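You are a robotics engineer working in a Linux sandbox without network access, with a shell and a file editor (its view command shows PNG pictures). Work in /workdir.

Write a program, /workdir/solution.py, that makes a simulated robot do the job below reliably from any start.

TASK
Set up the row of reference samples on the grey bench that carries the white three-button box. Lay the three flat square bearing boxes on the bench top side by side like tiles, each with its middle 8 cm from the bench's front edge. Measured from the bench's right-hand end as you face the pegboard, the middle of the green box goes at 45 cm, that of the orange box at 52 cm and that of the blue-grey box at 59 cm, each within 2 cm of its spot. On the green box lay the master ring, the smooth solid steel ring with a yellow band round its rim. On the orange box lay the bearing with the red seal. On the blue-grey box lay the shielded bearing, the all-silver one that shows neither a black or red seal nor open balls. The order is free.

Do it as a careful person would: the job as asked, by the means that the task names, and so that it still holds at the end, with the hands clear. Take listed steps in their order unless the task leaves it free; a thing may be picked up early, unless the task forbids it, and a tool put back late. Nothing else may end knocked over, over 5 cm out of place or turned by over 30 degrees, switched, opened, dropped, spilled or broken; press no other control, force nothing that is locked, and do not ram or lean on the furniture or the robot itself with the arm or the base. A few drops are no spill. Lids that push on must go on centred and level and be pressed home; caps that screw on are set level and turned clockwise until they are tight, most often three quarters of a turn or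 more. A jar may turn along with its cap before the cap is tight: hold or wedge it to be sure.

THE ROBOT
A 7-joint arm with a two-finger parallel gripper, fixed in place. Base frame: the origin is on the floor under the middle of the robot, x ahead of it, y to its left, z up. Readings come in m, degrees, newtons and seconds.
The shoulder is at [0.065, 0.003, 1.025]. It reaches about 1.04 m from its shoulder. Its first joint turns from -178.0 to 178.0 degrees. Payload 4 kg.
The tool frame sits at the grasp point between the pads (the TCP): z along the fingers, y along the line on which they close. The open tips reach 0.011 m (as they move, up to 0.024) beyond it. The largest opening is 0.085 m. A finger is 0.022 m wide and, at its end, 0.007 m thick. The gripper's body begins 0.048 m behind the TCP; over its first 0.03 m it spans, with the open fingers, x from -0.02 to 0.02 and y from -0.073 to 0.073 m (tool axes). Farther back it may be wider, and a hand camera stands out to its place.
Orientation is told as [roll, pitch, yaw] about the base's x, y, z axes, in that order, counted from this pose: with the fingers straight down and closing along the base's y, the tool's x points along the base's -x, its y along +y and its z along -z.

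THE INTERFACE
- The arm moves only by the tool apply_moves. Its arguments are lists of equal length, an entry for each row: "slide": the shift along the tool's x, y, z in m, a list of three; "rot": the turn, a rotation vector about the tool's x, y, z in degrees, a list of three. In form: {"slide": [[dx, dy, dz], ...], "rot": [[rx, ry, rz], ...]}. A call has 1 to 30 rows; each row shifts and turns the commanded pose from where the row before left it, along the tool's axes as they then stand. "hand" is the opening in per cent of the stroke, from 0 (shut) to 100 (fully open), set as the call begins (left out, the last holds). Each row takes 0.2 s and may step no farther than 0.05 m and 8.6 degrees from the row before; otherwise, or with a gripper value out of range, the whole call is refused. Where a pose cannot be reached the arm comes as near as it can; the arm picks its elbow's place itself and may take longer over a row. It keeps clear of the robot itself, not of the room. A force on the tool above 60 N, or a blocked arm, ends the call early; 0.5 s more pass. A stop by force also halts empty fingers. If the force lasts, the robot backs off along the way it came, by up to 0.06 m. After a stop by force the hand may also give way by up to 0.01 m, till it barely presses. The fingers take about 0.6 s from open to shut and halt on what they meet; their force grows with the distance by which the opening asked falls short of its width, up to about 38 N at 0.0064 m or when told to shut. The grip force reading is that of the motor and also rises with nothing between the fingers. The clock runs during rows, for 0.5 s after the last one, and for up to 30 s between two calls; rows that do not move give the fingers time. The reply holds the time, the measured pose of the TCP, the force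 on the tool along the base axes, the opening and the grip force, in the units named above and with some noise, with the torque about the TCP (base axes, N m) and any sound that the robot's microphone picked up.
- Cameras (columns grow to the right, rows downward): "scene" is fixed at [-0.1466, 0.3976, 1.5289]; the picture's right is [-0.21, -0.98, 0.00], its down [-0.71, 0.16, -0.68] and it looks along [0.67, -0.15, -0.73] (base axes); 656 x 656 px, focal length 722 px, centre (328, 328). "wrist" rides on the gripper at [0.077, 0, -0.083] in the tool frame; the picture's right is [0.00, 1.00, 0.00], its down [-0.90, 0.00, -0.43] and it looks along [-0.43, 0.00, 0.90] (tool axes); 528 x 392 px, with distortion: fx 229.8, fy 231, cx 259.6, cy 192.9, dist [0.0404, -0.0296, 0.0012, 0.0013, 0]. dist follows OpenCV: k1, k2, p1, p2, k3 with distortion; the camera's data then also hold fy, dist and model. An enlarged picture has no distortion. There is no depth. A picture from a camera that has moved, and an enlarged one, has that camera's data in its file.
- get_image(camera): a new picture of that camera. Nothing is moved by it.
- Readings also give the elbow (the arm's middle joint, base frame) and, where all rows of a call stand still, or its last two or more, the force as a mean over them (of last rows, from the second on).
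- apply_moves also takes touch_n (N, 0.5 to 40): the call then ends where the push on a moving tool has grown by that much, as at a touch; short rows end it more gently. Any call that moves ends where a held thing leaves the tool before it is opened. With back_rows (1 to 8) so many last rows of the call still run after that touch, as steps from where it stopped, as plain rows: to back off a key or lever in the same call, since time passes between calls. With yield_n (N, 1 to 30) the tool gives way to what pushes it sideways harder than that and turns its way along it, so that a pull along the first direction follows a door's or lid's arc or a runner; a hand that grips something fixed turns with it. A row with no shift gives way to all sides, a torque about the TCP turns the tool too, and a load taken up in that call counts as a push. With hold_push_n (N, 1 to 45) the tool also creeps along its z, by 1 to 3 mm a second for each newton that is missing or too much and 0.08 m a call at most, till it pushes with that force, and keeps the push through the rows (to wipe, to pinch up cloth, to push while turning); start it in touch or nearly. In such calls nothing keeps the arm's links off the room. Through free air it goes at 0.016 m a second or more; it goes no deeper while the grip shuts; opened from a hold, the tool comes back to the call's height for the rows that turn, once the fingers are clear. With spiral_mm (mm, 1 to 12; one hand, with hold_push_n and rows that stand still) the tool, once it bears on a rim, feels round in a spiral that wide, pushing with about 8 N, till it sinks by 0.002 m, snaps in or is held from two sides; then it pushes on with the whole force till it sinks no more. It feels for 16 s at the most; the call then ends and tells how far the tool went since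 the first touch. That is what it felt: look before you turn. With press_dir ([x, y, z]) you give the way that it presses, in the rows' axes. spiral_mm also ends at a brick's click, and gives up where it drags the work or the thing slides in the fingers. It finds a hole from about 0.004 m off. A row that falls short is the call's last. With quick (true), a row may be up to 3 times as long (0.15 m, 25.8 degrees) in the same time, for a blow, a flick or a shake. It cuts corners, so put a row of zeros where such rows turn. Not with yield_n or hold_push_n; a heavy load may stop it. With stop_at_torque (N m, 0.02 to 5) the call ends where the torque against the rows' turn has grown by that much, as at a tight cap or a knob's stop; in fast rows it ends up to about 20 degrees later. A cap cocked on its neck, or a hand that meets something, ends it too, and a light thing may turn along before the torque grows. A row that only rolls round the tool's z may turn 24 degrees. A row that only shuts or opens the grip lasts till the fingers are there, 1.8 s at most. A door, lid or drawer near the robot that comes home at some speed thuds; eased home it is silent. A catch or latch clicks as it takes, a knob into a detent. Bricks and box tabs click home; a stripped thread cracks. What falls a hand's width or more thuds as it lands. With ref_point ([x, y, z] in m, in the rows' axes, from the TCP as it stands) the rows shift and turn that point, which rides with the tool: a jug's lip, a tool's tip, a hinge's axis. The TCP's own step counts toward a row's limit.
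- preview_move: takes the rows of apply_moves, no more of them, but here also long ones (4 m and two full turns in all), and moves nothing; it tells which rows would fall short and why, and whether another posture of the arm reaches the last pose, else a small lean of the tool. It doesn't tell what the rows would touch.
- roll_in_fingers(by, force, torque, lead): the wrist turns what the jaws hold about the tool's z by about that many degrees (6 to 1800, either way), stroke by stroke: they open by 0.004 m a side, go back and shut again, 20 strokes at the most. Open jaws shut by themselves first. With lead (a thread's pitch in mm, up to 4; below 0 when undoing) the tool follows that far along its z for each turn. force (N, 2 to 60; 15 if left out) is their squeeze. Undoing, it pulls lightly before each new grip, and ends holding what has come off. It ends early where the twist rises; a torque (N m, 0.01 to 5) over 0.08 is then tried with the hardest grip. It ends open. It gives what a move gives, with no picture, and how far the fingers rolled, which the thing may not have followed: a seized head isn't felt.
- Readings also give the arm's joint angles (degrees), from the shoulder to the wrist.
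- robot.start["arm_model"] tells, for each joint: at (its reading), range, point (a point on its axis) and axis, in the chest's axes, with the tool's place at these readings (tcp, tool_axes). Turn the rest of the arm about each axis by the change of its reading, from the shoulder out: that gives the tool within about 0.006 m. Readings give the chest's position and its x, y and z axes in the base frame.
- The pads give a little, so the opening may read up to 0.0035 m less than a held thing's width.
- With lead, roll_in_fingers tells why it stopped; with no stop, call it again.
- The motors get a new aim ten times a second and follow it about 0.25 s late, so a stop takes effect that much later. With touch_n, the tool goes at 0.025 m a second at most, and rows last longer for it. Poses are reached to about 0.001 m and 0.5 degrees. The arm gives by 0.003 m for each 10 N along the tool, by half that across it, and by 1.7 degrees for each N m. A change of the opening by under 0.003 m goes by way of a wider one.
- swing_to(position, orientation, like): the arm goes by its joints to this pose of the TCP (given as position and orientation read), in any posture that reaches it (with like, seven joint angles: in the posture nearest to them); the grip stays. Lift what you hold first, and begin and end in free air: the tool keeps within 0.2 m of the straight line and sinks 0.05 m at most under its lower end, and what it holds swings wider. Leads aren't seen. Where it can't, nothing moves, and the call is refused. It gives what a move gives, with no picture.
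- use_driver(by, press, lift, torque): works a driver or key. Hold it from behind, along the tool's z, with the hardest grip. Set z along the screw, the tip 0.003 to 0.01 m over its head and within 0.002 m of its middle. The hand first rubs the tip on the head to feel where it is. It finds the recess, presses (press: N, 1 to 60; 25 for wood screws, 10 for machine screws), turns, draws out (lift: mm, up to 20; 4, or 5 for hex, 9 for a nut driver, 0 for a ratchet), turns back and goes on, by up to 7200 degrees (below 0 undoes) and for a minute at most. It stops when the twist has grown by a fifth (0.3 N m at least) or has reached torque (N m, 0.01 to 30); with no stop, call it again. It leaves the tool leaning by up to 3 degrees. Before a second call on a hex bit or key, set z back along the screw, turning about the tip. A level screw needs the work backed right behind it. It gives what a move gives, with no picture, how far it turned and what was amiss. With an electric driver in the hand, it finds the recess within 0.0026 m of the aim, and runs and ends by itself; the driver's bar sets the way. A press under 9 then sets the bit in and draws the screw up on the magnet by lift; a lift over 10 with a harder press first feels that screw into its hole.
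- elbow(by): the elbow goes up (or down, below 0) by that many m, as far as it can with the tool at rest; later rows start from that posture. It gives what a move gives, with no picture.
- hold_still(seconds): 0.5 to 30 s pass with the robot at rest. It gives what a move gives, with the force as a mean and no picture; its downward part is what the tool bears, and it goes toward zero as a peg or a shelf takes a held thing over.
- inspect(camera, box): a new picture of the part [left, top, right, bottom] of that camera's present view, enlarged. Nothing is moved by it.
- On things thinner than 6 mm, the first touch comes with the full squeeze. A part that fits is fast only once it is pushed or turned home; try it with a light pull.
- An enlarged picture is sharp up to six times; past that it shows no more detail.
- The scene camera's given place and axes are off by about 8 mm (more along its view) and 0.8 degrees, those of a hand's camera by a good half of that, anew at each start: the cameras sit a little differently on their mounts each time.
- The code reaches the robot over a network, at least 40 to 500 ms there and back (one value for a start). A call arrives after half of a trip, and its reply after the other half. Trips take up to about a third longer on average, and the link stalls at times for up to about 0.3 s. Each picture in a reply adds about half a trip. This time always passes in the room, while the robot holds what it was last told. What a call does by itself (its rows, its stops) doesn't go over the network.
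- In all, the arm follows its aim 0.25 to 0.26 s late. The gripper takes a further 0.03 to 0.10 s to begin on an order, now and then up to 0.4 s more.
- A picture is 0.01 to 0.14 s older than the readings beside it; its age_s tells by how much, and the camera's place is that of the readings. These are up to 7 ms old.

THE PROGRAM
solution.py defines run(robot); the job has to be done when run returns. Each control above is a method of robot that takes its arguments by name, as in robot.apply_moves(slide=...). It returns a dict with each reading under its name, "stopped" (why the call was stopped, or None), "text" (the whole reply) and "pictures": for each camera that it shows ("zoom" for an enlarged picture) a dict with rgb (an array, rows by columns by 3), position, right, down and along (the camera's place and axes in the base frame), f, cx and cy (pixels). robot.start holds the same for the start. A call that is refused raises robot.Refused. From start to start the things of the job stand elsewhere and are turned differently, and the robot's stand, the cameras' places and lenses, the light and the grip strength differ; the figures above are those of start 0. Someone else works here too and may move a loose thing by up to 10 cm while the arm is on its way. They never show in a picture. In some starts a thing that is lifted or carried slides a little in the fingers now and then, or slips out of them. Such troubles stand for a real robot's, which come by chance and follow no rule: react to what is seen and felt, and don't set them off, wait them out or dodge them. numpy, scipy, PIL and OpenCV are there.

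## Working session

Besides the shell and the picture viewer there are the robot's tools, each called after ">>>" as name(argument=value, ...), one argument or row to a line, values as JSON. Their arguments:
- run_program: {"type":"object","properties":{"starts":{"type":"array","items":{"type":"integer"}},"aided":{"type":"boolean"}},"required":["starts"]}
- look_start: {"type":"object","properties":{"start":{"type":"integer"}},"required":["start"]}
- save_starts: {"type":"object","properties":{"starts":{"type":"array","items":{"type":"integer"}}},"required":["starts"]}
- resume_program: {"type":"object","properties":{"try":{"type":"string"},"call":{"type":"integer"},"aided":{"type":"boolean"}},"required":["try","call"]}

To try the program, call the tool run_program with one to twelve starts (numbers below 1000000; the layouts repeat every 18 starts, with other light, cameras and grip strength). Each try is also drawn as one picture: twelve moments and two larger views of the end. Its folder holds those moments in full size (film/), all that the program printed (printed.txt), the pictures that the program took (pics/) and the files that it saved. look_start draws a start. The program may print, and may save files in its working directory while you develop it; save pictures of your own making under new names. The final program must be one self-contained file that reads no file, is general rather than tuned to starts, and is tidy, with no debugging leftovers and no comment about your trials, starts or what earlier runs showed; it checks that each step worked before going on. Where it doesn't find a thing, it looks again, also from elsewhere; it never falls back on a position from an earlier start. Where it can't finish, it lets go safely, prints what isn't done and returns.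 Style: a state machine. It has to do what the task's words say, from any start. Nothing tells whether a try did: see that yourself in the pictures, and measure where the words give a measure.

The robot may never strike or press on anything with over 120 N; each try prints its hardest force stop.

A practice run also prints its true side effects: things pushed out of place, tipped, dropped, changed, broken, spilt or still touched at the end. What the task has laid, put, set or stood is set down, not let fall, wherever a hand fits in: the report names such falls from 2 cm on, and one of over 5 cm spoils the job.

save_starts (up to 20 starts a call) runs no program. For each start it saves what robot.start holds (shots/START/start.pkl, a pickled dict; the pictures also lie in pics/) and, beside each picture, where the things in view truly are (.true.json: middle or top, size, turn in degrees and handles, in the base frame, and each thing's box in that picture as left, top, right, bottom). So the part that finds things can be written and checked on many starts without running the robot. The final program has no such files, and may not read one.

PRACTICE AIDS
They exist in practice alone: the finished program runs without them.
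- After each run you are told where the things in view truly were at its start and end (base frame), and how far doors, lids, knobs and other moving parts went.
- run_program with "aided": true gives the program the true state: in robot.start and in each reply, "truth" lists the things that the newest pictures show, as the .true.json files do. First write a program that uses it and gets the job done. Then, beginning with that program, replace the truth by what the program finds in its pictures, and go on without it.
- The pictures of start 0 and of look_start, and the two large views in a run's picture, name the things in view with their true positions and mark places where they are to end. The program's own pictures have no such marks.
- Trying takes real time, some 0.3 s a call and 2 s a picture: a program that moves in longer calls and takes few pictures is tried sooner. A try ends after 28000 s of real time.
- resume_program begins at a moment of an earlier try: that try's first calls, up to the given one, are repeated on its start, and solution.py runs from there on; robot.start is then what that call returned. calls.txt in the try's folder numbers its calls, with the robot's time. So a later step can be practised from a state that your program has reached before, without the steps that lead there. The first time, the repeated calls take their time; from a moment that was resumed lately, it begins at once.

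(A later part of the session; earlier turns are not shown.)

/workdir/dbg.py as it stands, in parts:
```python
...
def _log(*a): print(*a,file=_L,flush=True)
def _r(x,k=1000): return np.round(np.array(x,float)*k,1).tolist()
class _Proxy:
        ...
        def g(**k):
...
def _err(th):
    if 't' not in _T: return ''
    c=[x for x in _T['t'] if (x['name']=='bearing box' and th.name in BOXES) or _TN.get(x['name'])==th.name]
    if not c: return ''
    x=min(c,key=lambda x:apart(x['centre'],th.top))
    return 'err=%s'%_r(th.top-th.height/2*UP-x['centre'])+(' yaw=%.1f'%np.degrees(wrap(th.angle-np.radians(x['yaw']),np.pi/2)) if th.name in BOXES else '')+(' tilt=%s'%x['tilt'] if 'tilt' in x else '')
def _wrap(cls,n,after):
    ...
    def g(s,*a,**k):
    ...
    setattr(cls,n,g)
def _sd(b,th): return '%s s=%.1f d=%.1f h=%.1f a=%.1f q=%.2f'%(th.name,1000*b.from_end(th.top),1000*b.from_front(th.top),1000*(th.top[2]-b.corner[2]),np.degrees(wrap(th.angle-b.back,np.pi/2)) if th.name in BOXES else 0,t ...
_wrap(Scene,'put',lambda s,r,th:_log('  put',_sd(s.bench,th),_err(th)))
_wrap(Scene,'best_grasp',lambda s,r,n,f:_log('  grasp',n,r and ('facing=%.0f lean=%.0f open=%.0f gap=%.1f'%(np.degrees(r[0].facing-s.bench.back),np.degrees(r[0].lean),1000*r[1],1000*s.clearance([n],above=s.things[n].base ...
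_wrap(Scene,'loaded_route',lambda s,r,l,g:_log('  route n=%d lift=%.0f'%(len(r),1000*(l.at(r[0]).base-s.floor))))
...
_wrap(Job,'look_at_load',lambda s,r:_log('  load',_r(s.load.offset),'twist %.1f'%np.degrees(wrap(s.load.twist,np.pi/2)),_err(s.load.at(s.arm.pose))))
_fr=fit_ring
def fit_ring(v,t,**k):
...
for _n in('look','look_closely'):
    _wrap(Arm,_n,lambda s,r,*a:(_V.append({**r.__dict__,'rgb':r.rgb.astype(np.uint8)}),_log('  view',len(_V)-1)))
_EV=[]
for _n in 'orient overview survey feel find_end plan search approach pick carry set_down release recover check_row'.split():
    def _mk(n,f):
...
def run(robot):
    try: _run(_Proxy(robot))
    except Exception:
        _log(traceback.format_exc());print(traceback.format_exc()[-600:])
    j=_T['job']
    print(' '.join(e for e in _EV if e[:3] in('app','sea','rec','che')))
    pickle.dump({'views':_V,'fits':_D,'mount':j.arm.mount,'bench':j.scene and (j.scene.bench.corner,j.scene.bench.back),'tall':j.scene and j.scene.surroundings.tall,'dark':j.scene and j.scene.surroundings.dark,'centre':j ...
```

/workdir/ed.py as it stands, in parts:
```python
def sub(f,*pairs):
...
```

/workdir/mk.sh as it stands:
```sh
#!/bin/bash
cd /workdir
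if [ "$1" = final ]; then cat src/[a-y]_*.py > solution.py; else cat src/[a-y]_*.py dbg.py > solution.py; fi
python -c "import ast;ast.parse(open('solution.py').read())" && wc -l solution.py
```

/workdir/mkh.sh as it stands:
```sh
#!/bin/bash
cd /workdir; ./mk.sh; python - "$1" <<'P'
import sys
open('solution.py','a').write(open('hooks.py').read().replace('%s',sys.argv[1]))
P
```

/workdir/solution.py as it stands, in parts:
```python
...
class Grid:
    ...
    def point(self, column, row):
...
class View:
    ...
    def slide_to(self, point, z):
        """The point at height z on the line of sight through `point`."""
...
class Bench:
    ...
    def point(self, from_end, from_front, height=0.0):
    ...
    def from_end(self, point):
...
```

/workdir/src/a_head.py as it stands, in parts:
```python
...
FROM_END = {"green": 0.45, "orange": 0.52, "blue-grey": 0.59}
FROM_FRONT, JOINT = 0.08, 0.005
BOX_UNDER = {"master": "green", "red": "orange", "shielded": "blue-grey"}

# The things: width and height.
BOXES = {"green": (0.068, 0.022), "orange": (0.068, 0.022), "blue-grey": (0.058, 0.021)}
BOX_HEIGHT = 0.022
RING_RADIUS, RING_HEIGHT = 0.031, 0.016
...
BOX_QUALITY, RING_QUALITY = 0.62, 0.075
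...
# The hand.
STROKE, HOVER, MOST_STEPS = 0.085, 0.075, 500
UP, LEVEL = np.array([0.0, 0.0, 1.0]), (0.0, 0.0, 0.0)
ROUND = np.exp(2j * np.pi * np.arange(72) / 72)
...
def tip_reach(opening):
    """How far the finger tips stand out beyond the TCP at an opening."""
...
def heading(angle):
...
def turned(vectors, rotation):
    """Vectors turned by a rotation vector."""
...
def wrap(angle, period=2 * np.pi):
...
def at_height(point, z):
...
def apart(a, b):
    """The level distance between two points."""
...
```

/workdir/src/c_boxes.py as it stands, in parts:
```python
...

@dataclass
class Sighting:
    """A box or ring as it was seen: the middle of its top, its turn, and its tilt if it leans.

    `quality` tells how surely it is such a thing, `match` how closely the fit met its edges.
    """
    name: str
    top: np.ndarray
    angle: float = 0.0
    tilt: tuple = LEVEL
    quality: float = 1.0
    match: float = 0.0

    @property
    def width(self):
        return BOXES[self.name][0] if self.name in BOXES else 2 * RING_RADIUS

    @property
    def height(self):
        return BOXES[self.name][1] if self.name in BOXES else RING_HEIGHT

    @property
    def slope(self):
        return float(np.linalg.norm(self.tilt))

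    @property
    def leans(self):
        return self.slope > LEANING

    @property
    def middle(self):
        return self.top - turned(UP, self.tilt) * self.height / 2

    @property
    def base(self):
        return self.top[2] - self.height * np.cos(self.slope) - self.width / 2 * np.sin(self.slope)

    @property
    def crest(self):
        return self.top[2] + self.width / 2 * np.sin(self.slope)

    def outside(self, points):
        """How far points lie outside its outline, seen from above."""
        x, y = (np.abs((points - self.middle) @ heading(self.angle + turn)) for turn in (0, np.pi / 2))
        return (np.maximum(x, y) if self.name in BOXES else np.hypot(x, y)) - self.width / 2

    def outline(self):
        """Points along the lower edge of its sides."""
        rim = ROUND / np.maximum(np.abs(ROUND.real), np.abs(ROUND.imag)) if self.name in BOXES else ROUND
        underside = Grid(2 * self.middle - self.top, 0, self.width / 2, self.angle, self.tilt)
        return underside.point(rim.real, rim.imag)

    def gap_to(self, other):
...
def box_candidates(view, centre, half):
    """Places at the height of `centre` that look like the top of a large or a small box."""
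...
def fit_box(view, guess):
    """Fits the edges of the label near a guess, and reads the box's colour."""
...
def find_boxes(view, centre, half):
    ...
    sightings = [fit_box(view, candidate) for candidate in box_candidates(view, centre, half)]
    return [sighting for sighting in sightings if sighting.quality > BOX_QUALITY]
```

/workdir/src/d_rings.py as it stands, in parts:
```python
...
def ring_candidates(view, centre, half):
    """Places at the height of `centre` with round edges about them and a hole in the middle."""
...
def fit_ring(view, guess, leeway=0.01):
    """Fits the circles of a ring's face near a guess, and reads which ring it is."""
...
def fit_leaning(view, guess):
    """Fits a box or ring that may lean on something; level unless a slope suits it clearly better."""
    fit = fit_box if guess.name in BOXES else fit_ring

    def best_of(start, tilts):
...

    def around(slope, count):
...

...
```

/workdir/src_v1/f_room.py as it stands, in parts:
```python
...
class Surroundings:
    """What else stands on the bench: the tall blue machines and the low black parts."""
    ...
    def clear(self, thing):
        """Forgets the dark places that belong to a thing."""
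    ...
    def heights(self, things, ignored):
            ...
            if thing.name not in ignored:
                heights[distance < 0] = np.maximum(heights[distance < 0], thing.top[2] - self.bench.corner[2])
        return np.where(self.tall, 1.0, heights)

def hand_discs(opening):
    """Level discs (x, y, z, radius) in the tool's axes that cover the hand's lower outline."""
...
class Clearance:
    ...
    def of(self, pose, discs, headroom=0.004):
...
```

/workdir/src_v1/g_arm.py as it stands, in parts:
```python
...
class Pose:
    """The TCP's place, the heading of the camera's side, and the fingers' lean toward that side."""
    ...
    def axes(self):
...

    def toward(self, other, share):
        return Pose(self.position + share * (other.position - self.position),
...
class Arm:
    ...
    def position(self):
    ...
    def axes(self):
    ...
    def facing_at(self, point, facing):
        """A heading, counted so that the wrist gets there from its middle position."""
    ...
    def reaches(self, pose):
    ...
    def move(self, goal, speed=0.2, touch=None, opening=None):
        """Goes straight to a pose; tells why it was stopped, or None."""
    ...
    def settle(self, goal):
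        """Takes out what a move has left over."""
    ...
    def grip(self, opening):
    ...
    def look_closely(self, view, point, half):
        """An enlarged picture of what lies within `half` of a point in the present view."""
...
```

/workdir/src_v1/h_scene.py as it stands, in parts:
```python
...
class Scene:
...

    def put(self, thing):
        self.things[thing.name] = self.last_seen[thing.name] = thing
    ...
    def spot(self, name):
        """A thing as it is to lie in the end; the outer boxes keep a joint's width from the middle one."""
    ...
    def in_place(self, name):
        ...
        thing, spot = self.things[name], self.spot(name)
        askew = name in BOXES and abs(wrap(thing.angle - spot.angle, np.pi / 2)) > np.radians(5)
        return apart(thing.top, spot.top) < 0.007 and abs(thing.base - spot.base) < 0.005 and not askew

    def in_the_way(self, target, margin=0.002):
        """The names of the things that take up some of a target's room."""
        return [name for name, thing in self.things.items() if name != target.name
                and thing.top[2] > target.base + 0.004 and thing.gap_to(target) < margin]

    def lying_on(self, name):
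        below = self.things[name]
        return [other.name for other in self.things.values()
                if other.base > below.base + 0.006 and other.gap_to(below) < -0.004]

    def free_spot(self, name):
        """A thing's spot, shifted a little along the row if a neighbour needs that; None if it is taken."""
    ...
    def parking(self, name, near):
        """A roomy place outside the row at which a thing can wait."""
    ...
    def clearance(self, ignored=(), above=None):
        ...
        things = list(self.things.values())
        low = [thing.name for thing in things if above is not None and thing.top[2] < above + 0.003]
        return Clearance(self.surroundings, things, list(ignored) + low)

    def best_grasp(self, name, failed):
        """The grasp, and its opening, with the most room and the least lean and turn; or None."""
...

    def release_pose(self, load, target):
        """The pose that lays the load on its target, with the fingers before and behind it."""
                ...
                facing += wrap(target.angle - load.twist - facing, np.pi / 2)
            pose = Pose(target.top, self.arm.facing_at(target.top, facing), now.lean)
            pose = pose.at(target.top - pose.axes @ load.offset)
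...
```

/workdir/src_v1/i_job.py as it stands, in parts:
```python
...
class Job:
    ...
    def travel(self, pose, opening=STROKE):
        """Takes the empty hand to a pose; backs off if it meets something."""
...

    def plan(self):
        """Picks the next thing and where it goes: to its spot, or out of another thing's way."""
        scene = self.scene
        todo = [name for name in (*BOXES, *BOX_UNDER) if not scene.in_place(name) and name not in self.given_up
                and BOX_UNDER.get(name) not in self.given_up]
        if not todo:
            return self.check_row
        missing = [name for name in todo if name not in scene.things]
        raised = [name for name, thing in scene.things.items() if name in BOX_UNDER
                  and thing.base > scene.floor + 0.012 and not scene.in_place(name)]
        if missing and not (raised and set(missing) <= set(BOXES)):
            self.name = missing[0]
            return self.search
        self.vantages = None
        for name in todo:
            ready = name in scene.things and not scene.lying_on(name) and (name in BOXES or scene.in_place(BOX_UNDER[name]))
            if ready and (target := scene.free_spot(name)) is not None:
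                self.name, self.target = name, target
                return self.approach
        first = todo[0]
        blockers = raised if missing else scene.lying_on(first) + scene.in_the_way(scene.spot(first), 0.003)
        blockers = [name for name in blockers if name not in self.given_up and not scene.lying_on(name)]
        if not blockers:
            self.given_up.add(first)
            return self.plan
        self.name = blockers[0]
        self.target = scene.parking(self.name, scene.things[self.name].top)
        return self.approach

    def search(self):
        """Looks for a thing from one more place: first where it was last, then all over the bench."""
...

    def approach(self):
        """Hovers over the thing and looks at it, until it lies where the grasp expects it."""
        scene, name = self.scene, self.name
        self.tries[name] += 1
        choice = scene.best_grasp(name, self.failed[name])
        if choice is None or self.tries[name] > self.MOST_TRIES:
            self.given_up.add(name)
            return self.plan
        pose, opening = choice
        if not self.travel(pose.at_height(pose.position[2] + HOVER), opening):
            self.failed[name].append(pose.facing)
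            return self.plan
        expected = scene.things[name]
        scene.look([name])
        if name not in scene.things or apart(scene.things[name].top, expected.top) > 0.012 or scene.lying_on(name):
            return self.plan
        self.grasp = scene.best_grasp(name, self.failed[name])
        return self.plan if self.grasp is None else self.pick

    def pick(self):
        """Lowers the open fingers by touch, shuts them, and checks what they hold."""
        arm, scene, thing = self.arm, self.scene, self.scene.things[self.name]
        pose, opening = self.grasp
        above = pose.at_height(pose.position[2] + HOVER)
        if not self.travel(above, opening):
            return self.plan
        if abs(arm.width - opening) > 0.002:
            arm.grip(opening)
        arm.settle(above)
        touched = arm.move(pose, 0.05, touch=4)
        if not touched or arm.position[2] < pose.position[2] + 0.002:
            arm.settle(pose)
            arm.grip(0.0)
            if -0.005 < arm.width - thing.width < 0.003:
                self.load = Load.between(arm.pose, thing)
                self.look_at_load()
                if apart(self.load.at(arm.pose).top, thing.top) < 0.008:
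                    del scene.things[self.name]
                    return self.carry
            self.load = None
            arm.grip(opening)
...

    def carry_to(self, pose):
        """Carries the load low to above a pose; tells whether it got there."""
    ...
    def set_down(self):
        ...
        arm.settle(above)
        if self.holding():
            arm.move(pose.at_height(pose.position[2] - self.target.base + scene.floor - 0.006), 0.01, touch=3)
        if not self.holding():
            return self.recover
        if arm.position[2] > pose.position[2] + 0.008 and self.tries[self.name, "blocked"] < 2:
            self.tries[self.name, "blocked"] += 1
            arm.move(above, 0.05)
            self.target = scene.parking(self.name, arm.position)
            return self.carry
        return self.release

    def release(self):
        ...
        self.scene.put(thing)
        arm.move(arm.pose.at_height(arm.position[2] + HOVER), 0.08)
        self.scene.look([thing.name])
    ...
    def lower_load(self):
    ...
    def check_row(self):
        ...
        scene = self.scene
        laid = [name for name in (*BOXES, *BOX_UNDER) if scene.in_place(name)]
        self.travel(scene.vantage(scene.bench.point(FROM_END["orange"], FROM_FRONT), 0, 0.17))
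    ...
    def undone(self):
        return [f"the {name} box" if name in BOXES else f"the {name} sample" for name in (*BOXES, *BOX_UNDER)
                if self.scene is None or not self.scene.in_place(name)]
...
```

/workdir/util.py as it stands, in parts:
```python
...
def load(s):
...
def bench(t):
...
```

```bash
cd /workdir && python - <<'E'
from ed import *
sub('src/c_boxes.py',
('''    @property
    def width(self):
        return BOXES[self.name][0] if self.name in BOXES else 2 * RING_RADIUS

    @property
    def height(self):
        return BOXES[self.name][1] if self.name in BOXES else RING_HEIGHT
''','''    @property
    def is_box(self):
        return self.name in BOXES

    @property
    def is_sure(self):
        return self.quality > (BOX_QUALITY if self.is_box else RING_QUALITY)

    @property
    def width(self):
        return BOXES[self.name][0] if self.is_box else 2 * RING_RADIUS

    @property
    def height(self):
        return BOXES[self.name][1] if self.is_box else RING_HEIGHT
'''),
('(np.maximum(x, y) if self.name in BOXES else','(np.maximum(x, y) if self.is_box else'),
('np.abs(ROUND.imag)) if self.name in BOXES else ROUND','np.abs(ROUND.imag)) if self.is_box else ROUND'),
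('if sighting.quality > BOX_QUALITY]','if sighting.is_sure]'))
sub('src/d_rings.py',('fit = fit_box if guess.name in BOXES else fit_ring','fit = fit_box if guess.is_box else fit_ring'))
sub('src/f_room.py',('thing.top[2] - self.bench.corner[2])','thing.crest - self.bench.corner[2])'))
between('src/h_scene.py','@dataclass\nclass Load','    def put(','''@dataclass
class Grasp:
    """How the fingers are to stand round a thing, and how much room they have there."""
    pose: Pose
    opening: float
    gap: float


@dataclass
class Load:
    """A held thing: its top in the tool's axes, its turn against the hand, the lean that levels it."""
    name: str
    offset: np.ndarray
    twist: float
    lean: float

    @classmethod
    def between(cls, pose, thing):
        return cls(thing.name, (thing.top - pose.position) @ pose.axes, thing.angle - pose.facing,
                   pose.lean + pose.axes[:, 1] @ np.negative(thing.tilt))

    def at(self, pose):
        return Sighting(self.name, pose.position + pose.axes @ self.offset, pose.facing + self.twist,
                        (pose.lean - self.lean) * pose.axes[:, 1])

    def discs(self, pose):
        """Discs in the tool's axes that cover the hand and the underside of the load."""
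        thing = self.at(pose)
        rim = (thing.outline()[::3] - pose.position) @ pose.axes
        points = np.vstack([rim, (rim + rim.mean(axis=0)) / 2])
        return np.vstack([hand_discs(thing.width), np.column_stack([points, np.full(len(points), 0.003)])])


class Scene:
    """What is known of the bench and the things on it, and the planning that follows from it."""

    def __init__(self, arm, bench, centre, views):
        self.arm, self.bench = arm, bench
        self.surroundings = Surroundings(bench, centre, views)
        self.hub = bench.point(bench.from_end(centre) - 0.05, 0.15)
        self.things, self.last_seen = {}, {}
        self.upset = set()  # things that fell or were bumped, and so may lean

    @property
    def floor(self):
        return self.bench.corner[2]

    # What is seen

    def look(self, wanted=(), thorough=False):
        """Takes a picture and notes what it shows; a wanted thing that it doesn't show is forgotten."""
        view = self.arm.look()
        self.surroundings.note(view)
        centre = view.slide_to(self.arm.position + 0.2 * self.arm.axes[:, 2], self.floor)
        sought = [self.things.pop(name) for name in wanted if name in self.things]
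        guesses = box_candidates(view, centre + BOX_HEIGHT * UP, 0.28)
        guesses += self.likely_rings(view, centre, [thing for thing in sought if not thing.is_box], thorough)
        sightings = [self.measure(view, guess) for guess in guesses]
        sightings += [self.measure(view, thing) for thing in sought
                      if not any(found.is_sure and found.name == thing.name for found in sightings)]
        noted = set()
        for found in sorted(sightings, key=lambda found: -found.quality):
            if found.is_sure and found.name not in noted and self.note(view, found):
                noted.add(found.name)

    def likely_rings(self, view, centre, sought, thorough):
        """The likely rings in a view, without those that lie where a ring is known to lie."""
        def within(distance, guess, things):
            return any(apart(view.slide_to(guess.top, thing.top[2]), thing.top) < distance for thing in things)

        candidates = [guess for height in (RING_HEIGHT, RING_HEIGHT + BOX_HEIGHT)
                      for guess in ring_candidates(view, centre + height * UP, 0.28)]
        known, likely = [thing for thing in self.things.values() if not thing.is_box], []
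        for guess in sorted(candidates, key=lambda guess: -guess.quality):
            least = 0.36 if thorough or within(0.03, guess, sought) else 0.52
            if guess.quality > least and not within(0.03, guess, likely) and not within(0.006, guess, known):
                likely.append(guess)
        return likely[:8]

    def measure(self, view, guess):
        """Fits a guess, a ring in an enlarged picture; near an upset thing of its kind it may lean."""
        if not guess.is_box:
            view = self.arm.look_closely(view, guess.top, 0.045)
        upset = [self.last_seen[name] for name in self.upset]
        if any(thing.is_box == guess.is_box and apart(thing.top, guess.top) < 0.06 for thing in upset):
            return fit_leaning(view, guess)
        return (fit_box if guess.is_box else fit_ring)(view, replace(guess, tilt=LEVEL))

    def note(self, view, thing):
        """Puts a sighting on the level that it most likely rests on and enters it, unless it is absurd."""
        if not -0.015 < thing.base - self.floor < 0.05:
            return False
        if thing.name == "other":
            others = [name for name in self.last_seen if name.startswith("other")]
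            same = [name for name in others if apart(self.last_seen[name].top, thing.top) < 0.03]
            thing.name = same[0] if same else f"other {len(others)}"
        levels = [self.floor] + [other.top[2] for other in self.things.values()
                                 if other.name != thing.name and apart(other.top, thing.top) < 0.04]
        levels += [self.floor + BOX_HEIGHT] * (not thing.is_box)
        level = min(levels, key=lambda z: abs(z - thing.base))
        if thing.base < level + 0.007:
            thing.top = view.slide_to(thing.top, thing.top[2] + level - thing.base)
        known = self.things.get(thing.name)
        if known is None or np.linalg.norm(known.top - thing.top) > 0.005:
            for other in list(self.things.values()):
                if abs(other.middle[2] - thing.middle[2]) < 0.006 and other.gap_to(thing) < -0.012:
                    del self.things[other.name]
            self.put(thing)
        return True

''')
sub('src/h_scene.py',
('''        askew = name in BOXES and abs(wrap(thing.angle - spot.angle, np.pi / 2)) > np.radians(5)
        return apart(thing.top, spot.top) < 0.007 and abs(thing.base - spot.base) < 0.005 and not askew
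''','''        askew = thing.leans or thing.is_box and abs(wrap(thing.angle - spot.angle, np.pi / 2)) > np.radians(5)
        return apart(thing.top, spot.top) < 0.008 and abs(thing.base - spot.base) < 0.005 and not askew
'''),
('and thing.top[2] > target.base + 0.004 and','and thing.crest > target.base + 0.004 and'),
('''        return [other.name for other in self.things.values()
                if other.base > below.base + 0.006 and other.gap_to(below) < -0.004]
''','''        return [other.name for other in self.things.values() if other.middle[2] > below.middle[2] + 0.005
                and other.gap_to(below) < (0.003 if other.leans else -0.004)]

    def crowding(self, name):
        """The job's unfinished things that leave the fingers no room at a thing and can be moved."""
        def has_room(name):
            grasp = self.best_grasp(name)
            return grasp is not None and grasp.gap > 0.001

        thing = self.things[name]
        near = [other for other in ORDER if other != name and other in self.things and not self.in_place(other)
                and self.things[other].gap_to(thing) < 0.025 and not self.lying_on(other)]
        return [] if not near or has_room(name) else [other for other in near if has_room(other)]
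'''),
('thing.top[2] < above + 0.003]','thing.crest < above + 0.003]'),
('''self.arm.facing_at(target.top, facing), now.lean)''','''self.arm.facing_at(target.top, facing), load.lean)'''))
between('src/h_scene.py','    def best_grasp(','    def release_pose(','''    def grasp_poses(self, thing):
        """Poses that take a thing by its middle; one that leans is taken across its slope."""
        if thing.is_box or thing.leans:
            first = thing.angle if thing.is_box else np.arctan2(thing.tilt[1], thing.tilt[0])
            facings = first + np.radians(np.arange(0, 360, 90))
        else:
            facings = self.bench.back + np.radians(np.arange(0, 360, 15))
        for facing, lean in itertools.product(facings, np.radians((0, 10, -10, 20, -20, 30))):
            pose = Pose(thing.middle, self.arm.facing_at(thing.middle, facing), lean)
            level = Load.between(pose, thing).lean
            if -0.37 < level < 0.54 and abs(heading(facing) @ thing.tilt) < 0.8 * thing.slope + 0.02:
                most = max(abs(lean), abs(level))
                depth = (thing.height / 2 - 0.002 - FINGER_WIDTH / 2 * np.sin(most)) / np.cos(most)
                yield pose.at(thing.middle - (tip_reach(thing.width) - depth) * pose.axes[:, 2]), most

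    def best_grasp(self, name, failed=()):
        """The grasp with the most room and the least lean and turn, unlike the failed facings; or None."""
        thing, arm = self.things[name], self.arm
        clearance, now = self.clearance([name], above=thing.base), arm.pose
        options = []
        for (pose, lean), play in itertools.product(self.grasp_poses(thing), (0.018, 0.01)):
            opening, above = min(thing.width + play, STROKE), pose.raised(HOVER)
            if not arm.reaches(above) or clearance.of(above, hand_discs(STROKE)) < 0.003:
                continue
            gap = min(clearance.of(pose, hand_discs(width)) for width in (opening, thing.width))
            off_row = abs(wrap(pose.facing - self.bench.back - np.pi / 2, np.pi))
            tried = sum(abs(wrap(pose.facing - other, np.pi)) < 0.3 for other in failed)
            merit = (min(gap, 0.012) + 0.5 * min(gap, 0.003) + 0.3 * play - 0.012 * lean - 0.001 * off_row
                     - 0.0007 * abs(pose.facing - now.facing) - 0.006 * tried)
            options.append((merit, Grasp(pose, opening, gap)))
        return max(options, key=lambda option: option[0])[1] if options else None

''')
sub('src/g_arm.py',('''    def toward(self, other, share):''','''    def raised(self, by):
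        return self.at(self.position + by * UP)

    def toward(self, other, share):'''))
sub('src/a_head.py',
('''"shielded": "blue-grey"}
''','''"shielded": "blue-grey"}
ORDER = (*FROM_END, *BOX_UNDER)
'''),
('STROKE, HOVER, MOST_STEPS = 0.085, 0.075, 500','STROKE, FINGER_WIDTH, HOVER, MOST_STEPS = 0.085, 0.022, 0.075, 500'))
between('src/i_job.py','    def plan(self):','    def search(','''    def plan(self):
        """Picks the next thing and where it goes: to its spot, or out of another thing's way."""
        scene = self.scene
        todo = [name for name in ORDER
                if not scene.in_place(name) and not self.given_up & {name, BOX_UNDER.get(name)}]
        if not todo:
            return self.check_row
        missing = [name for name in todo if name not in scene.things]
        covering = [name for name in BOX_UNDER if name in scene.things and name not in self.given_up
                    and scene.things[name].middle[2] > scene.floor + 0.014 and not scene.in_place(name)]
        if missing and not (covering and set(missing) <= set(BOXES)):
            self.name = missing[0]
            return self.search
        self.vantages = None
        for name in sorted(set(todo) - set(missing), key=lambda name: (name not in scene.upset, ORDER.index(name))):
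            if name in BOXES or scene.in_place(BOX_UNDER[name]):
                self.name, self.target = name, scene.free_spot(name)
                if self.target is not None and not scene.lying_on(name) and not scene.crowding(name):
                    return self.approach
        first = missing[0] if missing else todo[0]
        blockers = covering if missing else scene.blockers(first)
        if not set(blockers) - self.given_up:
            self.given_up.add(first)
            return self.plan
        self.name = next(name for name in blockers if name not in self.given_up)
        self.target = scene.parking(self.name, scene.things[self.name].top)
        return self.approach

''')
sub('src/h_scene.py',('''    def free_spot(self, name):''','''    def blockers(self, name):
        """What has to be moved before a thing can be laid on its spot; the uppermost first."""
        names = self.lying_on(name) + self.crowding(name)
        if self.free_spot(name) is None:
            names += self.in_the_way(self.spot(name), 0.003)
        names += [upper for lower in names for upper in self.lying_on(lower)]
        return [other for other in names if not self.lying_on(other)]

    def free_spot(self, name):'''))
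between('src/i_job.py','    def approach(self):','    def carry_to(','''    def approach(self):
        """Hovers over the thing and looks at it, until it lies where the grasp expects it."""
        scene, name = self.scene, self.name
        self.tries[name] += 1
        grasp = scene.best_grasp(name, self.failed[name])
        if grasp is None or self.tries[name] > self.MOST_TRIES:
            self.given_up.add(name)
            return self.plan
        if not self.travel(grasp.pose.raised(HOVER), grasp.opening):
            self.failed[name].append(grasp.pose.facing)
            return self.plan
        expected = scene.things[name]
        scene.look([name])
        if name not in scene.things or apart(scene.things[name].top, expected.top) > 0.012 or scene.lying_on(name):
            return self.plan
        self.grasp = scene.best_grasp(name, self.failed[name])
        return self.plan if self.grasp is None else self.pick

    def pick(self):
        """Lowers the open fingers by touch, shuts them, and checks what they hold."""
        arm, scene, thing = self.arm, self.scene, self.scene.things[self.name]
        pose, opening = self.grasp.pose, self.grasp.opening
        above = pose.raised(HOVER)
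        if not self.travel(above, opening):
            return self.plan
        if abs(arm.width - opening) > 0.002:
            arm.grip(opening)
        arm.settle(above)
        if arm.move(pose, 0.05, touch=4):
            pose = pose.at_height(arm.position[2] + tip_reach(thing.width) - tip_reach(opening) + 0.001)
        if pose.position[2] - tip_reach(thing.width) < thing.top[2] - 0.004:
            arm.settle(pose)
            arm.grip(0.0)
            if -0.005 < arm.width - thing.width < 0.003:
                self.load = Load.between(arm.pose, thing)
                self.look_at_load()
                if apart(self.load.at(arm.pose).top, thing.top) < 0.008:
                    del scene.things[self.name]
                    scene.upset.discard(self.name)
                    self.failed[self.name].clear()
                    return self.carry
            self.load = None
            arm.grip(opening)
        return self.missed

    def missed(self):
        """Rises after a grasp that failed, and sees whether the thing or the grasp was at fault."""
        arm, scene, name = self.arm, self.scene, self.name
        expected = scene.things[name]
        arm.move(arm.pose.at_height(self.grasp.pose.position[2] + HOVER), 0.08)
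        scene.upset.add(name)
        scene.look([name])
        if name in scene.things and apart(scene.things[name].top, expected.top) < 0.01:
            self.failed[name].append(self.grasp.pose.facing)
        return self.plan

    def holding(self):
        return self.arm.width > self.load.at(self.arm.pose).width - 0.008

    def look_at_load(self):
        """Measures anew how the load sits in the fingers."""
        view, pose = self.arm.look(), self.arm.pose
        expected = self.load.at(pose)
        if expected.is_box:
            guesses = [replace(guess, tilt=expected.tilt) for guess in box_candidates(view, expected.top, 0.04)]
            found = [box for guess in guesses if (box := fit_box(view, guess)).is_sure and box.name == expected.name]
        else:
            ring = fit_ring(self.arm.look_closely(view, expected.top, 0.05), expected, leeway=0.02)
            found = [ring] if ring.quality > 0.6 * RING_QUALITY else []
        found = [thing for thing in found if apart(thing.top, expected.top) < 0.04 and abs(thing.base - expected.base) < 0.014]
        if found:
            self.load = Load.between(pose, replace(max(found, key=lambda thing: thing.quality), name=expected.name))

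''')
sub('src/i_job.py',
('''        if self.holding():
            self.lower_load()
            return self.release
        scene.last_seen[self.name], self.load''','''        scene.upset.add(self.name)
        if arm.width > 0.003:
            self.lower_load()
            return self.release
        scene.last_seen[self.name], self.load'''),
('''        if arm.position[2] > pose.position[2] + 0.008 and self.tries[self.name, "blocked"] < 2:
            self.tries[self.name, "blocked"] += 1
            arm.move(above, 0.05)
            self.target = scene.parking(self.name, arm.position)
            return self.carry
''','''        if arm.position[2] > pose.position[2] + 0.008:
            scene.upset.add(self.name)
            self.tries[self.name] += 1
            if self.tries[self.name] < self.MOST_TRIES // 2:
                arm.move(above, 0.05)
                self.target = scene.parking(self.name, arm.position)
                return self.carry
'''),
('arm.move(arm.pose.at_height(arm.position[2] + HOVER), 0.08)','arm.move(arm.pose.raised(HOVER), 0.08)'),
('laid = [name for name in (*BOXES, *BOX_UNDER) if','laid = [name for name in ORDER if'),
('sample" for name in (*BOXES, *BOX_UNDER)','sample" for name in ORDER'))
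sub('dbg.py',
('''lambda s,r,n,f:_log('  grasp',n,r and ('facing=%.0f lean=%.0f open=%.0f gap=%.1f'%(np.degrees(r[0].facing-s.bench.back),np.degrees(r[0].lean),1000*r[1],1000*s.clearance([n],above=s.things[n].base).of(r[0],hand_discs(r[1]))))))''',
'''lambda s,r,n,f=():_log('  grasp',n,r and ('facing=%.0f lean=%.0f open=%.0f gap=%.1f'%(np.degrees(r.pose.facing-s.bench.back),np.degrees(r.pose.lean),1000*r.opening,1000*r.gap))))'''),
("th.top-th.height/2*UP-x['centre']","th.middle-x['centre']"),
("if th.name in BOXES else 0,th.quality)","if th.name in BOXES else 0,th.quality)+(' SLOPE=%.0f'%np.degrees(th.slope) if th.leans else '')"),
("'rgb':r.rgb.astype(np.uint8)}","'rgb':r.rgb.astype(np.uint8),'truth':_T.get('t')}"),
("approach pick carry set_down release recover check_row'","approach pick missed carry set_down release recover check_row'"),
("in('app','sea','rec','che')","in('app','sea','rec','che','mis')"))
between('dbg.py','_fr=fit_ring','_V=[]','''def _ms(s,r,v,g):
    if not g.is_box: _D.append(('ring',len(_V)-1,g.top,r.name,r.quality))
    if not g.is_box or r.leans: _log('  fit',r.name,_r(r.top),'q=%.3f m=%.2f slope=%.0f'%(r.quality,r.match,np.degrees(r.slope)),_err(r))
_wrap(Scene,'measure',_ms)
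''')
E
cat > t19.py <<'E'
from dev import *
t=Sighting('red',np.array([.5,0,.83]),0,0.5*heading(np.pi/2))
print(turned(UP,t.tilt))
for f,l in ((0,-.5),(np.pi,.5),(0,0)):
    p=Pose(t.middle,f,l);L=Load.between(p,t);print(np.round(p.axes[:,2],2),np.round(p.axes[:,1],2),round(L.lean,2),np.round(L.at(p).tilt,2))
E
python t19.py; ./mkh.sh "master=('green',0.042,0),red=('orange',0.055,10),shielded=('ring',0.04,180)"; cp solution.py /tmp/h1.py
```

```text
[ 4.79425539e-01 -2.93563476e-17  8.77582562e-01]
[-0.48 -0.   -0.88] [ 0. -1.  0.] -0.0 [-0.   0.5 -0. ]
[-0.48  0.   -0.88] [0. 1. 0.] 0.0 [0.  0.5 0. ]
[ 0.  0. -1.] [ 0. -1.  0.] 0.5 [-0.   0.5 -0. ]
1610 solution.py
```

>>> run_program(
  starts=[0,13],
  aided=true,
)

```text
start 0: the program ran to its end; ended at 405 s after 223 calls; force stops 0; side effects: none; picture: runs/009_start0/film.png
truly, at the start (base frame, m): bearing box middle [0.269, 0.495, 0.811], turned -45.0 degrees; width bench top top [0.447, 0.599, 0.8], turned -45.0 degrees; bearing box middle [0.389, 0.389, 0.811], turned -45.0 degrees; bearing box middle [0.502, 0.276, 0.81], turned -45.0 degrees; width master ring middle [0.396, 0.523, 0.808], turned 72.0 degrees; red sealed bearing middle [0.583, 0.156, 0.808], turned -17.0 degrees; shielded bearing middle [0.601, 0.382, 0.808], turned -19.0 degrees; inner ring middle [0.583, 0.156, 0.808], turned to -0.0 degrees (shut 0.0, open 360.0); width bench upper right drawer key middle [0.56, -0.063, 0.713], turned to -0.0 degrees (shut 0.0, open 90.0); width gauge start button middle [0.67, 0.268, 0.858], slid to -0.0 (shut 0.0, open 0.004); m-six by twenty-two cap screw middle [0.604, 0.296, 0.805], turned -25.0 degrees; width bench upper right drawer middle [0.642, 0.027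, 0.652], slid to 0.0 (shut 0.0, open 0.3)
truly, at the end (base frame, m): bearing box middle [0.437, 0.177, 0.811], turned -45.0 degrees; width bench top top [0.447, 0.599, 0.8], turned -45.0 degrees; bearing box middle [0.386, 0.227, 0.811], turned -45.0 degrees; bearing box middle [0.336, 0.277, 0.81], turned -45.0 degrees; width master ring middle [0.437, 0.175, 0.83], turned -145.0 degrees; red sealed bearing middle [0.385, 0.229, 0.83], turned -93.0 degrees; shielded bearing middle [0.335, 0.278, 0.829], turned 71.0 degrees; inner ring middle [0.385, 0.229, 0.83], turned to 1.6 degrees (shut 0.0, open 360.0); inner ring middle [0.335, 0.278, 0.829], turned to 0.0 degrees (shut 0.0, open 360.0); open bearing middle [0.516, 0.403, 0.808], turned -171.0 degrees; inner ring middle [0.516, 0.403, 0.808], turned to -0.0 degrees (shut 0.0, open 360.0); m-six by twenty-two cap screw middle [0.604, 0.296, 0.805], turned -25.0 degrees; black sealed bearing middle [0.456, 0.463, 0.808], turned 9.0 degrees; inner ring middle [0.456, 0.463, 0.808], turned to -0.0 degrees (shut 0.0, open 360.0); width gauge start button middle [0.67, 0.268, 0.858], slid to -0.0 (shut 0.0, open 0.004); locating mandrel middle [0.537, 0.502, 0.817], turned -45.0 degrees
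truly, parts that move: inner ring turns from 0 (shut) to 360 (open) degrees: -0 at the start, -0 to -0 on the way, -0 at the end; width bench upper right drawer key turns from 0 (shut) to 90 (open) degrees: -0 at the start, -0 to -0 on the way, -0 at the end; width gauge start button slides from 0 (shut) to 4 (open) mm: -0 at the start, -0 to -0 on the way, -0 at the end; width bench upper right drawer slides from 0 (shut) to 300 (open) mm: 0 at the start, 0 to 0 on the way, 0 at the end; inner ring turns from 0 (shut) to 360 (open) degrees: -0 at the start, -0 to -0 on the way, -0 at the end; inner ring turns from 0 (shut) to 360 (open) degrees: -0 at the start, -0 to -0 on the way, -0 at the end; inner ring turns from 0 (shut) to 360 (open) degrees: -0 at the start, -0 to -0 on the way, -0 at the end; inner ring turns from 0 (shut) to 360 (open) degrees: -0 at the start, -0 to -0 on the way, -0 at the end
The row of samples is set up.
sea:ma sea:ma app:gr app:or app:bl app:ma rec:ma app:ma app:re rec:re app:re app:sh rec:sh app:sh che

start 13: the program ran to its end; ended at 358 s after 216 calls; force stops 0; side effects: none; picture: runs/009_start13/film.png
truly, at the start (base frame, m): bearing box middle [0.264, 0.5, 0.811], turned -45.0 degrees; width bench top top [0.447, 0.599, 0.8], turned -45.0 degrees; bearing box middle [0.384, 0.394, 0.811], turned -45.0 degrees; bearing box middle [0.497, 0.281, 0.81], turned -45.0 degrees; width master ring middle [0.391, 0.528, 0.808], turned 72.0 degrees; red sealed bearing middle [0.543, 0.208, 0.808], turned -8.0 degrees; shielded bearing middle [0.596, 0.387, 0.808], turned -19.0 degrees; black sealed bearing middle [0.451, 0.468, 0.808], turned 9.0 degrees; inner ring middle [0.451, 0.468, 0.808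], turned to -0.0 degrees (shut 0.0, open 360.0); probe holder middle [0.398, 0.613, 0.82], turned -20.0 degrees; sensor bracket middle [0.479, 0.567, 0.821], turned 55.0 degrees; inner ring middle [0.511, 0.408, 0.808], turned to -0.0 degrees (shut 0.0, open 360.0); open bearing middle [0.511, 0.408, 0.808], turned -171.0 degrees
truly, at the end (base frame, m): bearing box middle [0.436, 0.175, 0.811], turned -44.0 degrees; width bench top top [0.447, 0.599, 0.8], turned -45.0 degrees; bearing box middle [0.386, 0.226, 0.811], turned -45.0 degrees; bearing box middle [0.337, 0.275, 0.81], turned -45.0 degrees; width master ring middle [0.437, 0.175, 0.83], turned 26.0 degrees; red sealed bearing middle [0.388, 0.225, 0.83], turned 72.0 degrees; shielded bearing middle [0.336, 0.276, 0.829], turned -104.0 degrees; inner ring middle [0.388, 0.225, 0.83], turned to -0.8 degrees (shut 0.0, open 360.0); inner ring middle [0.336, 0.276, 0.829], turned to -2.2 degrees (shut 0.0, open 360.0); inner ring middle [0.511, 0.408, 0.808], turned to -0.0 degrees (shut 0.0, open 360.0); open bearing middle [0.511, 0.408, 0.808], turned -171.0 degrees; m-six by twenty-two cap screw middle [0.599, 0.301, 0.805], turned -25.0 degrees; black sealed bearing middle [0.451, 0.468, 0.808], turned 9.0 degrees; inner ring middle [0.451, 0.468, 0.808], turned to -0.0 degrees (shut 0.0, open 360.0); width gauge start button middle [0.67, 0.268, 0.858], slid to -0.0 (shut 0.0, open 0.004); locating mandrel middle [0.532, 0.507, 0.817], turned -45.0 degrees
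truly, parts that move: inner ring turns from 0 (shut) to 360 (open) degrees: -0 at the start, -0 to -0 on the way, -0 at the end; inner ring turns from 0 (shut) to 360 (open) degrees: -0 at the start, -0 to -0 on the way, -0 at the end; inner ring turns from 0 (shut) to 360 (open) degrees: -0 at the start, -0 to -0 on the way, -0 at the end; inner ring turns from 0 (shut) to 360 (open) degrees: -0 at the start, -0 to -0 on the way, -0 at the end; inner ring turns from 0 (shut) to 360 (open) degrees: -0 at the start, -0 to -0 on the way, -0 at the end; width gauge start button slides from 0 (shut) to 4 (open) mm: -0 at the start, -0 to -0 on the way, -0 at the end; width gauge zero button slides from 0 (shut) to 4 (open) mm: -0 at the start, -0 to -0 on the way, -0 at the end; inner ring turns from 0 (shut) to 360 (open) degrees: -0 at the start, -0 to -0 on the way, -0 at the end
The row of samples is set up.
sea:ma sea:ma app:gr app:or app:bl app:ma rec:ma app:re rec:re app:ma app:re app:sh rec:sh app:sh che
```

```bash
cd /workdir && grep -A60 "HOOK master" runs/009_start13/log.txt | grep -E "put|fit|grasp|STATE (app|rec|mis)|load|HOOK" | cut -c1-140 | head -30; ./mkh.sh "orange=('green',0.05,10),**{'blue-grey':('ring',0.045,150)},master=('green',0.036,-20),red=('green',0.045,70),shielded=('blue-grey',0.04,60)"
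```

```text
HOOK master ('green', 0.042, 0) green
STATE recover master 
  fit master [474.1, 208.4, 834.1] q=0.149 m=1.55 slope=34 err=[1.0, -1.8, 3.4] tilt=34
  put master s=447.6 d=130.6 h=30.6 a=0.0 q=0.15 SLOPE=34 err=[-0.3, -0.4, -0.0] tilt=34
  grasp master facing=2 lean=-20 open=80 gap=-2.1
  grasp red facing=-75 lean=0 open=80 gap=14.6
  grasp red facing=-75 lean=0 open=80 gap=14.6
STATE approach red red s=520.1 d=80.6 h=38.0 a=0.0 q=1.00
  grasp red facing=-75 lean=0 open=80 gap=14.6
  fit red [542.6, 208.5, 815.3] q=0.301 m=2.48 slope=0 err=[-0.4, 0.5, -0.7] tilt=0
  put red s=397.0 d=179.2 h=16.0 a=0.0 q=0.30 err=[-0.1, 0.3, -0.0] tilt=0
  grasp red facing=-75 lean=0 open=80 gap=14.6
  load [0.1, 0.3, 4.5] twist 30.1 err=[-0.2, -0.1, 0.1] tilt=0
HOOK red ('orange', 0.055, 10) orange
STATE recover red 
  fit red [421.7, 273.7, 828.5] q=0.118 m=2.52 slope=25 err=[0.3, -0.7, 1.3] tilt=26
  fit shielded [597.4, 388.7, 814.6] q=0.225 m=2.24 slope=0 err=[1.4, 1.7, -1.4] tilt=0
  put red s=529.3 d=139.5 h=27.7 a=0.0 q=0.12 SLOPE=25 err=[0.0, -0.5, 0.5] tilt=26
  grasp master facing=2 lean=-10 open=72 gap=-4.2
  grasp red facing=0 lean=0 open=72 gap=-3.0
STATE approach master master s=447.1 d=80.3 h=38.0 a=0.0 q=1.00
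  grasp master facing=2 lean=-10 open=72 gap=-4.2
  fit master [472.9, 209.4, 832.0] q=0.172 m=1.79 slope=25 err=[0.4, 0.1, 0.8] tilt=34
  put master s=447.0 d=127.8 h=27.7 a=0.0 q=0.17 SLOPE=25 err=[-1.4, -1.9, -3.5] tilt=34
1610 solution.py
```

>>> run_program(
  starts=[2,16],
  aided=true,
)

```text
start 2: the program ran to its end; ended at 585 s after 323 calls; force stops 0; side effects: none; picture: runs/010_start2/film.png
truly, at the start (base frame, m): bearing box middle [0.217, 0.617, 0.811], turned -45.0 degrees; width bench top top [0.447, 0.67, 0.8], turned -45.0 degrees; bearing box middle [0.337, 0.511, 0.811], turned -45.0 degrees; bearing box middle [0.45, 0.398, 0.81], turned -45.0 degrees; width master ring middle [0.327, 0.639, 0.808], turned -59.0 degrees; red sealed bearing middle [0.549, 0.257, 0.808], turned -45.0 degrees; shielded bearing middle [0.549, 0.504, 0.808], turned -19.0 degrees; inner ring middle [0.404, 0.585, 0.808], turned to -0.0 degrees (shut 0.0, open 360.0); black sealed bearing middle [0.404, 0.585, 0.808], turned 9.0 degrees; open bearing middle [0.465, 0.525, 0.808], turned -171.0 degrees; inner ring middle [0.465, 0.525, 0.808], turned to -0.0 degrees (shut 0.0, open 360.0)
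truly, at the end (base frame, m): bearing box middle [0.436, 0.247, 0.811], turned 44.0 degrees; width bench top top [0.447, 0.67, 0.8], turned -45.0 degrees; bearing box middle [0.384, 0.297, 0.811], turned -135.0 degrees; bearing box middle [0.331, 0.348, 0.81], turned -138.0 degrees; width master ring middle [0.436, 0.246, 0.83], turned 33.0 degrees; red sealed bearing middle [0.383, 0.298, 0.83], turned -45.0 degrees; shielded bearing middle [0.332, 0.349, 0.829], turned -11.0 degrees; inner ring middle [0.383, 0.298, 0.83], turned to 3.2 degrees (shut 0.0, open 360.0); inner ring middle [0.332, 0.349, 0.829], turned to 0.6 degrees (shut 0.0, open 360.0); m-six by twenty-two cap screw middle [0.552, 0.418, 0.805], turned -25.0 degrees; open bearing middle [0.465, 0.525, 0.808], turned -171.0 degrees; inner ring middle [0.465, 0.525, 0.808], turned to -0.0 degrees (shut 0.0, open 360.0); width gauge start button middle [0.67, 0.338, 0.858], slid to -0.0 (shut 0.0, open 0.004); inner ring middle [0.404, 0.585, 0.808], turned to -0.0 degrees (shut 0.0, open 360.0); black sealed bearing middle [0.404, 0.585, 0.808], turned 9.0 degrees; m-six by twenty-two cap screw middle [0.63, 0.478, 0.805], turned 35.0 degrees
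truly, parts that move: inner ring turns from 0 (shut) to 360 (open) degrees: -0 at the start, -0 to -0 on the way, -0 at the end; inner ring turns from 0 (shut) to 360 (open) degrees: -0 at the start, -0 to -0 on the way, -0 at the end; inner ring turns from 0 (shut) to 360 (open) degrees: -0 at the start, -0 to -0 on the way, 0 at the end; inner ring turns from 0 (shut) to 360 (open) degrees: -0 at the start, -0 to -0 on the way, 0 at the end; width gauge start button slides from 0 (shut) to 4 (open) mm: -0 at the start, -0 to -0 on the way, -0 at the end; width gauge zero button slides from 0 (shut) to 4 (open) mm: -0 at the start, -0 to -0 on the way, -0 at the end; inner ring turns from 0 (shut) to 360 (open) degrees: -0 at the start, -0 to -0 on the way, -0 at the end; inner ring turns from 0 (shut) to 360 (open) degrees: 0 at the start, 0 to 0 on the way, 0 at the end
The row of samples is set up.
sea:ma sea:ma app:gr app:or rec:or app:or app:or app:bl rec:bl app:bl app:sh rec:sh app:sh app:gr app:or app:ma rec:ma sea:ma app:ma app:re rec:re app:re che

start 16: the program ran to its end; ended at 489 s after 302 calls; force stops 0; side effects: none; picture: runs/010_start16/film.png
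truly, at the start (base frame, m): bearing box middle [0.243, 0.45, 0.811], turned -45.0 degrees; width bench top top [0.412, 0.564, 0.8], turned -45.0 degrees; bearing box middle [0.363, 0.344, 0.811], turned -45.0 degrees; bearing box middle [0.476, 0.231, 0.81], turned -45.0 degrees; width master ring middle [0.346, 0.477, 0.808], turned 138.0 degrees; red sealed bearing middle [0.575, 0.09, 0.808], turned -45.0 degrees; shielded bearing middle [0.575, 0.337, 0.808], turned -19.0 degrees; inner ring middle [0.575, 0.09, 0.808], turned to -0.0 degrees (shut 0.0, open 360.0); width gauge start button middle [0.635, 0.232, 0.858], slid to -0.0 (shut 0.0, open 0.004); width bench upper right drawer key middle [0.525, -0.099, 0.713], turned to -0.0 degrees (shut 0.0, open 90.0); m-six by twenty-two cap screw middle [0.578, 0.251, 0.805], turned -25.0 degrees
truly, at the end (base frame, m): bearing box middle [0.401, 0.139, 0.811], turned -45.0 degrees; width bench top top [0.412, 0.564, 0.8], turned -45.0 degrees; bearing box middle [0.351, 0.191, 0.811], turned -45.0 degrees; bearing box middle [0.3, 0.24, 0.81], turned -135.0 degrees; width master ring middle [0.397, 0.142, 0.83], turned 57.0 degrees; red sealed bearing middle [0.352, 0.189, 0.83], turned -24.0 degrees; shielded bearing middle [0.303, 0.239, 0.829], turned -9.0 degrees; inner ring middle [0.352, 0.189, 0.83], turned to 1.8 degrees (shut 0.0, open 360.0); inner ring middle [0.303, 0.239, 0.829], turned to -2.9 degrees (shut 0.0, open 360.0); inner ring middle [0.49, 0.359, 0.808], turned to -0.0 degrees (shut 0.0, open 360.0); open bearing middle [0.49, 0.359, 0.808], turned -171.0 degrees; m-six by twenty-two cap screw middle [0.578, 0.251, 0.805], turned -25.0 degrees; black sealed bearing middle [0.43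, 0.419, 0.808], turned 9.0 degrees; inner ring middle [0.43, 0.419, 0.808], turned to -0.0 degrees (shut 0.0, open 360.0); width gauge start button middle [0.635, 0.232, 0.858], slid to -0.0 (shut 0.0, open 0.004); locating mandrel middle [0.511, 0.457, 0.817], turned -45.0 degrees
truly, parts that move: inner ring turns from 0 (shut) to 360 (open) degrees: -0 at the start, -0.2 to -0 on the way, -0.2 at the end; width gauge start button slides from 0 (shut) to 4 (open) mm: -0 at the start, -0 to -0 on the way, -0 at the end; width bench upper right drawer key turns from 0 (shut) to 90 (open) degrees: -0 at the start, -0 to -0 on the way, -0 at the end; inner ring turns from 0 (shut) to 360 (open) degrees: -0 at the start, -0 to -0 on the way, -0 at the end; inner ring turns from 0 (shut) to 360 (open) degrees: -0 at the start, -0 to -0 on the way, -0 at the end; inner ring turns from 0 (shut) to 360 (open) degrees: -0 at the start, -0 to -0 on the way, -0 at the end; width gauge zero button slides from 0 (shut) to 4 (open) mm: -0 at the start, -0 to -0 on the way, -0 at the end; inner ring turns from 0 (shut) to 360 (open) degrees: -0 at the start, -0 to -0 on the way, 0 at the end
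The row of samples is set up.
sea:ma sea:ma app:gr app:or rec:or app:or app:bl rec:bl app:bl rec:bl app:bl rec:bl app:bl app:ma rec:ma app:ma mis app:ma app:re rec:re app:re app:sh rec:sh sea:sh app:sh che
```

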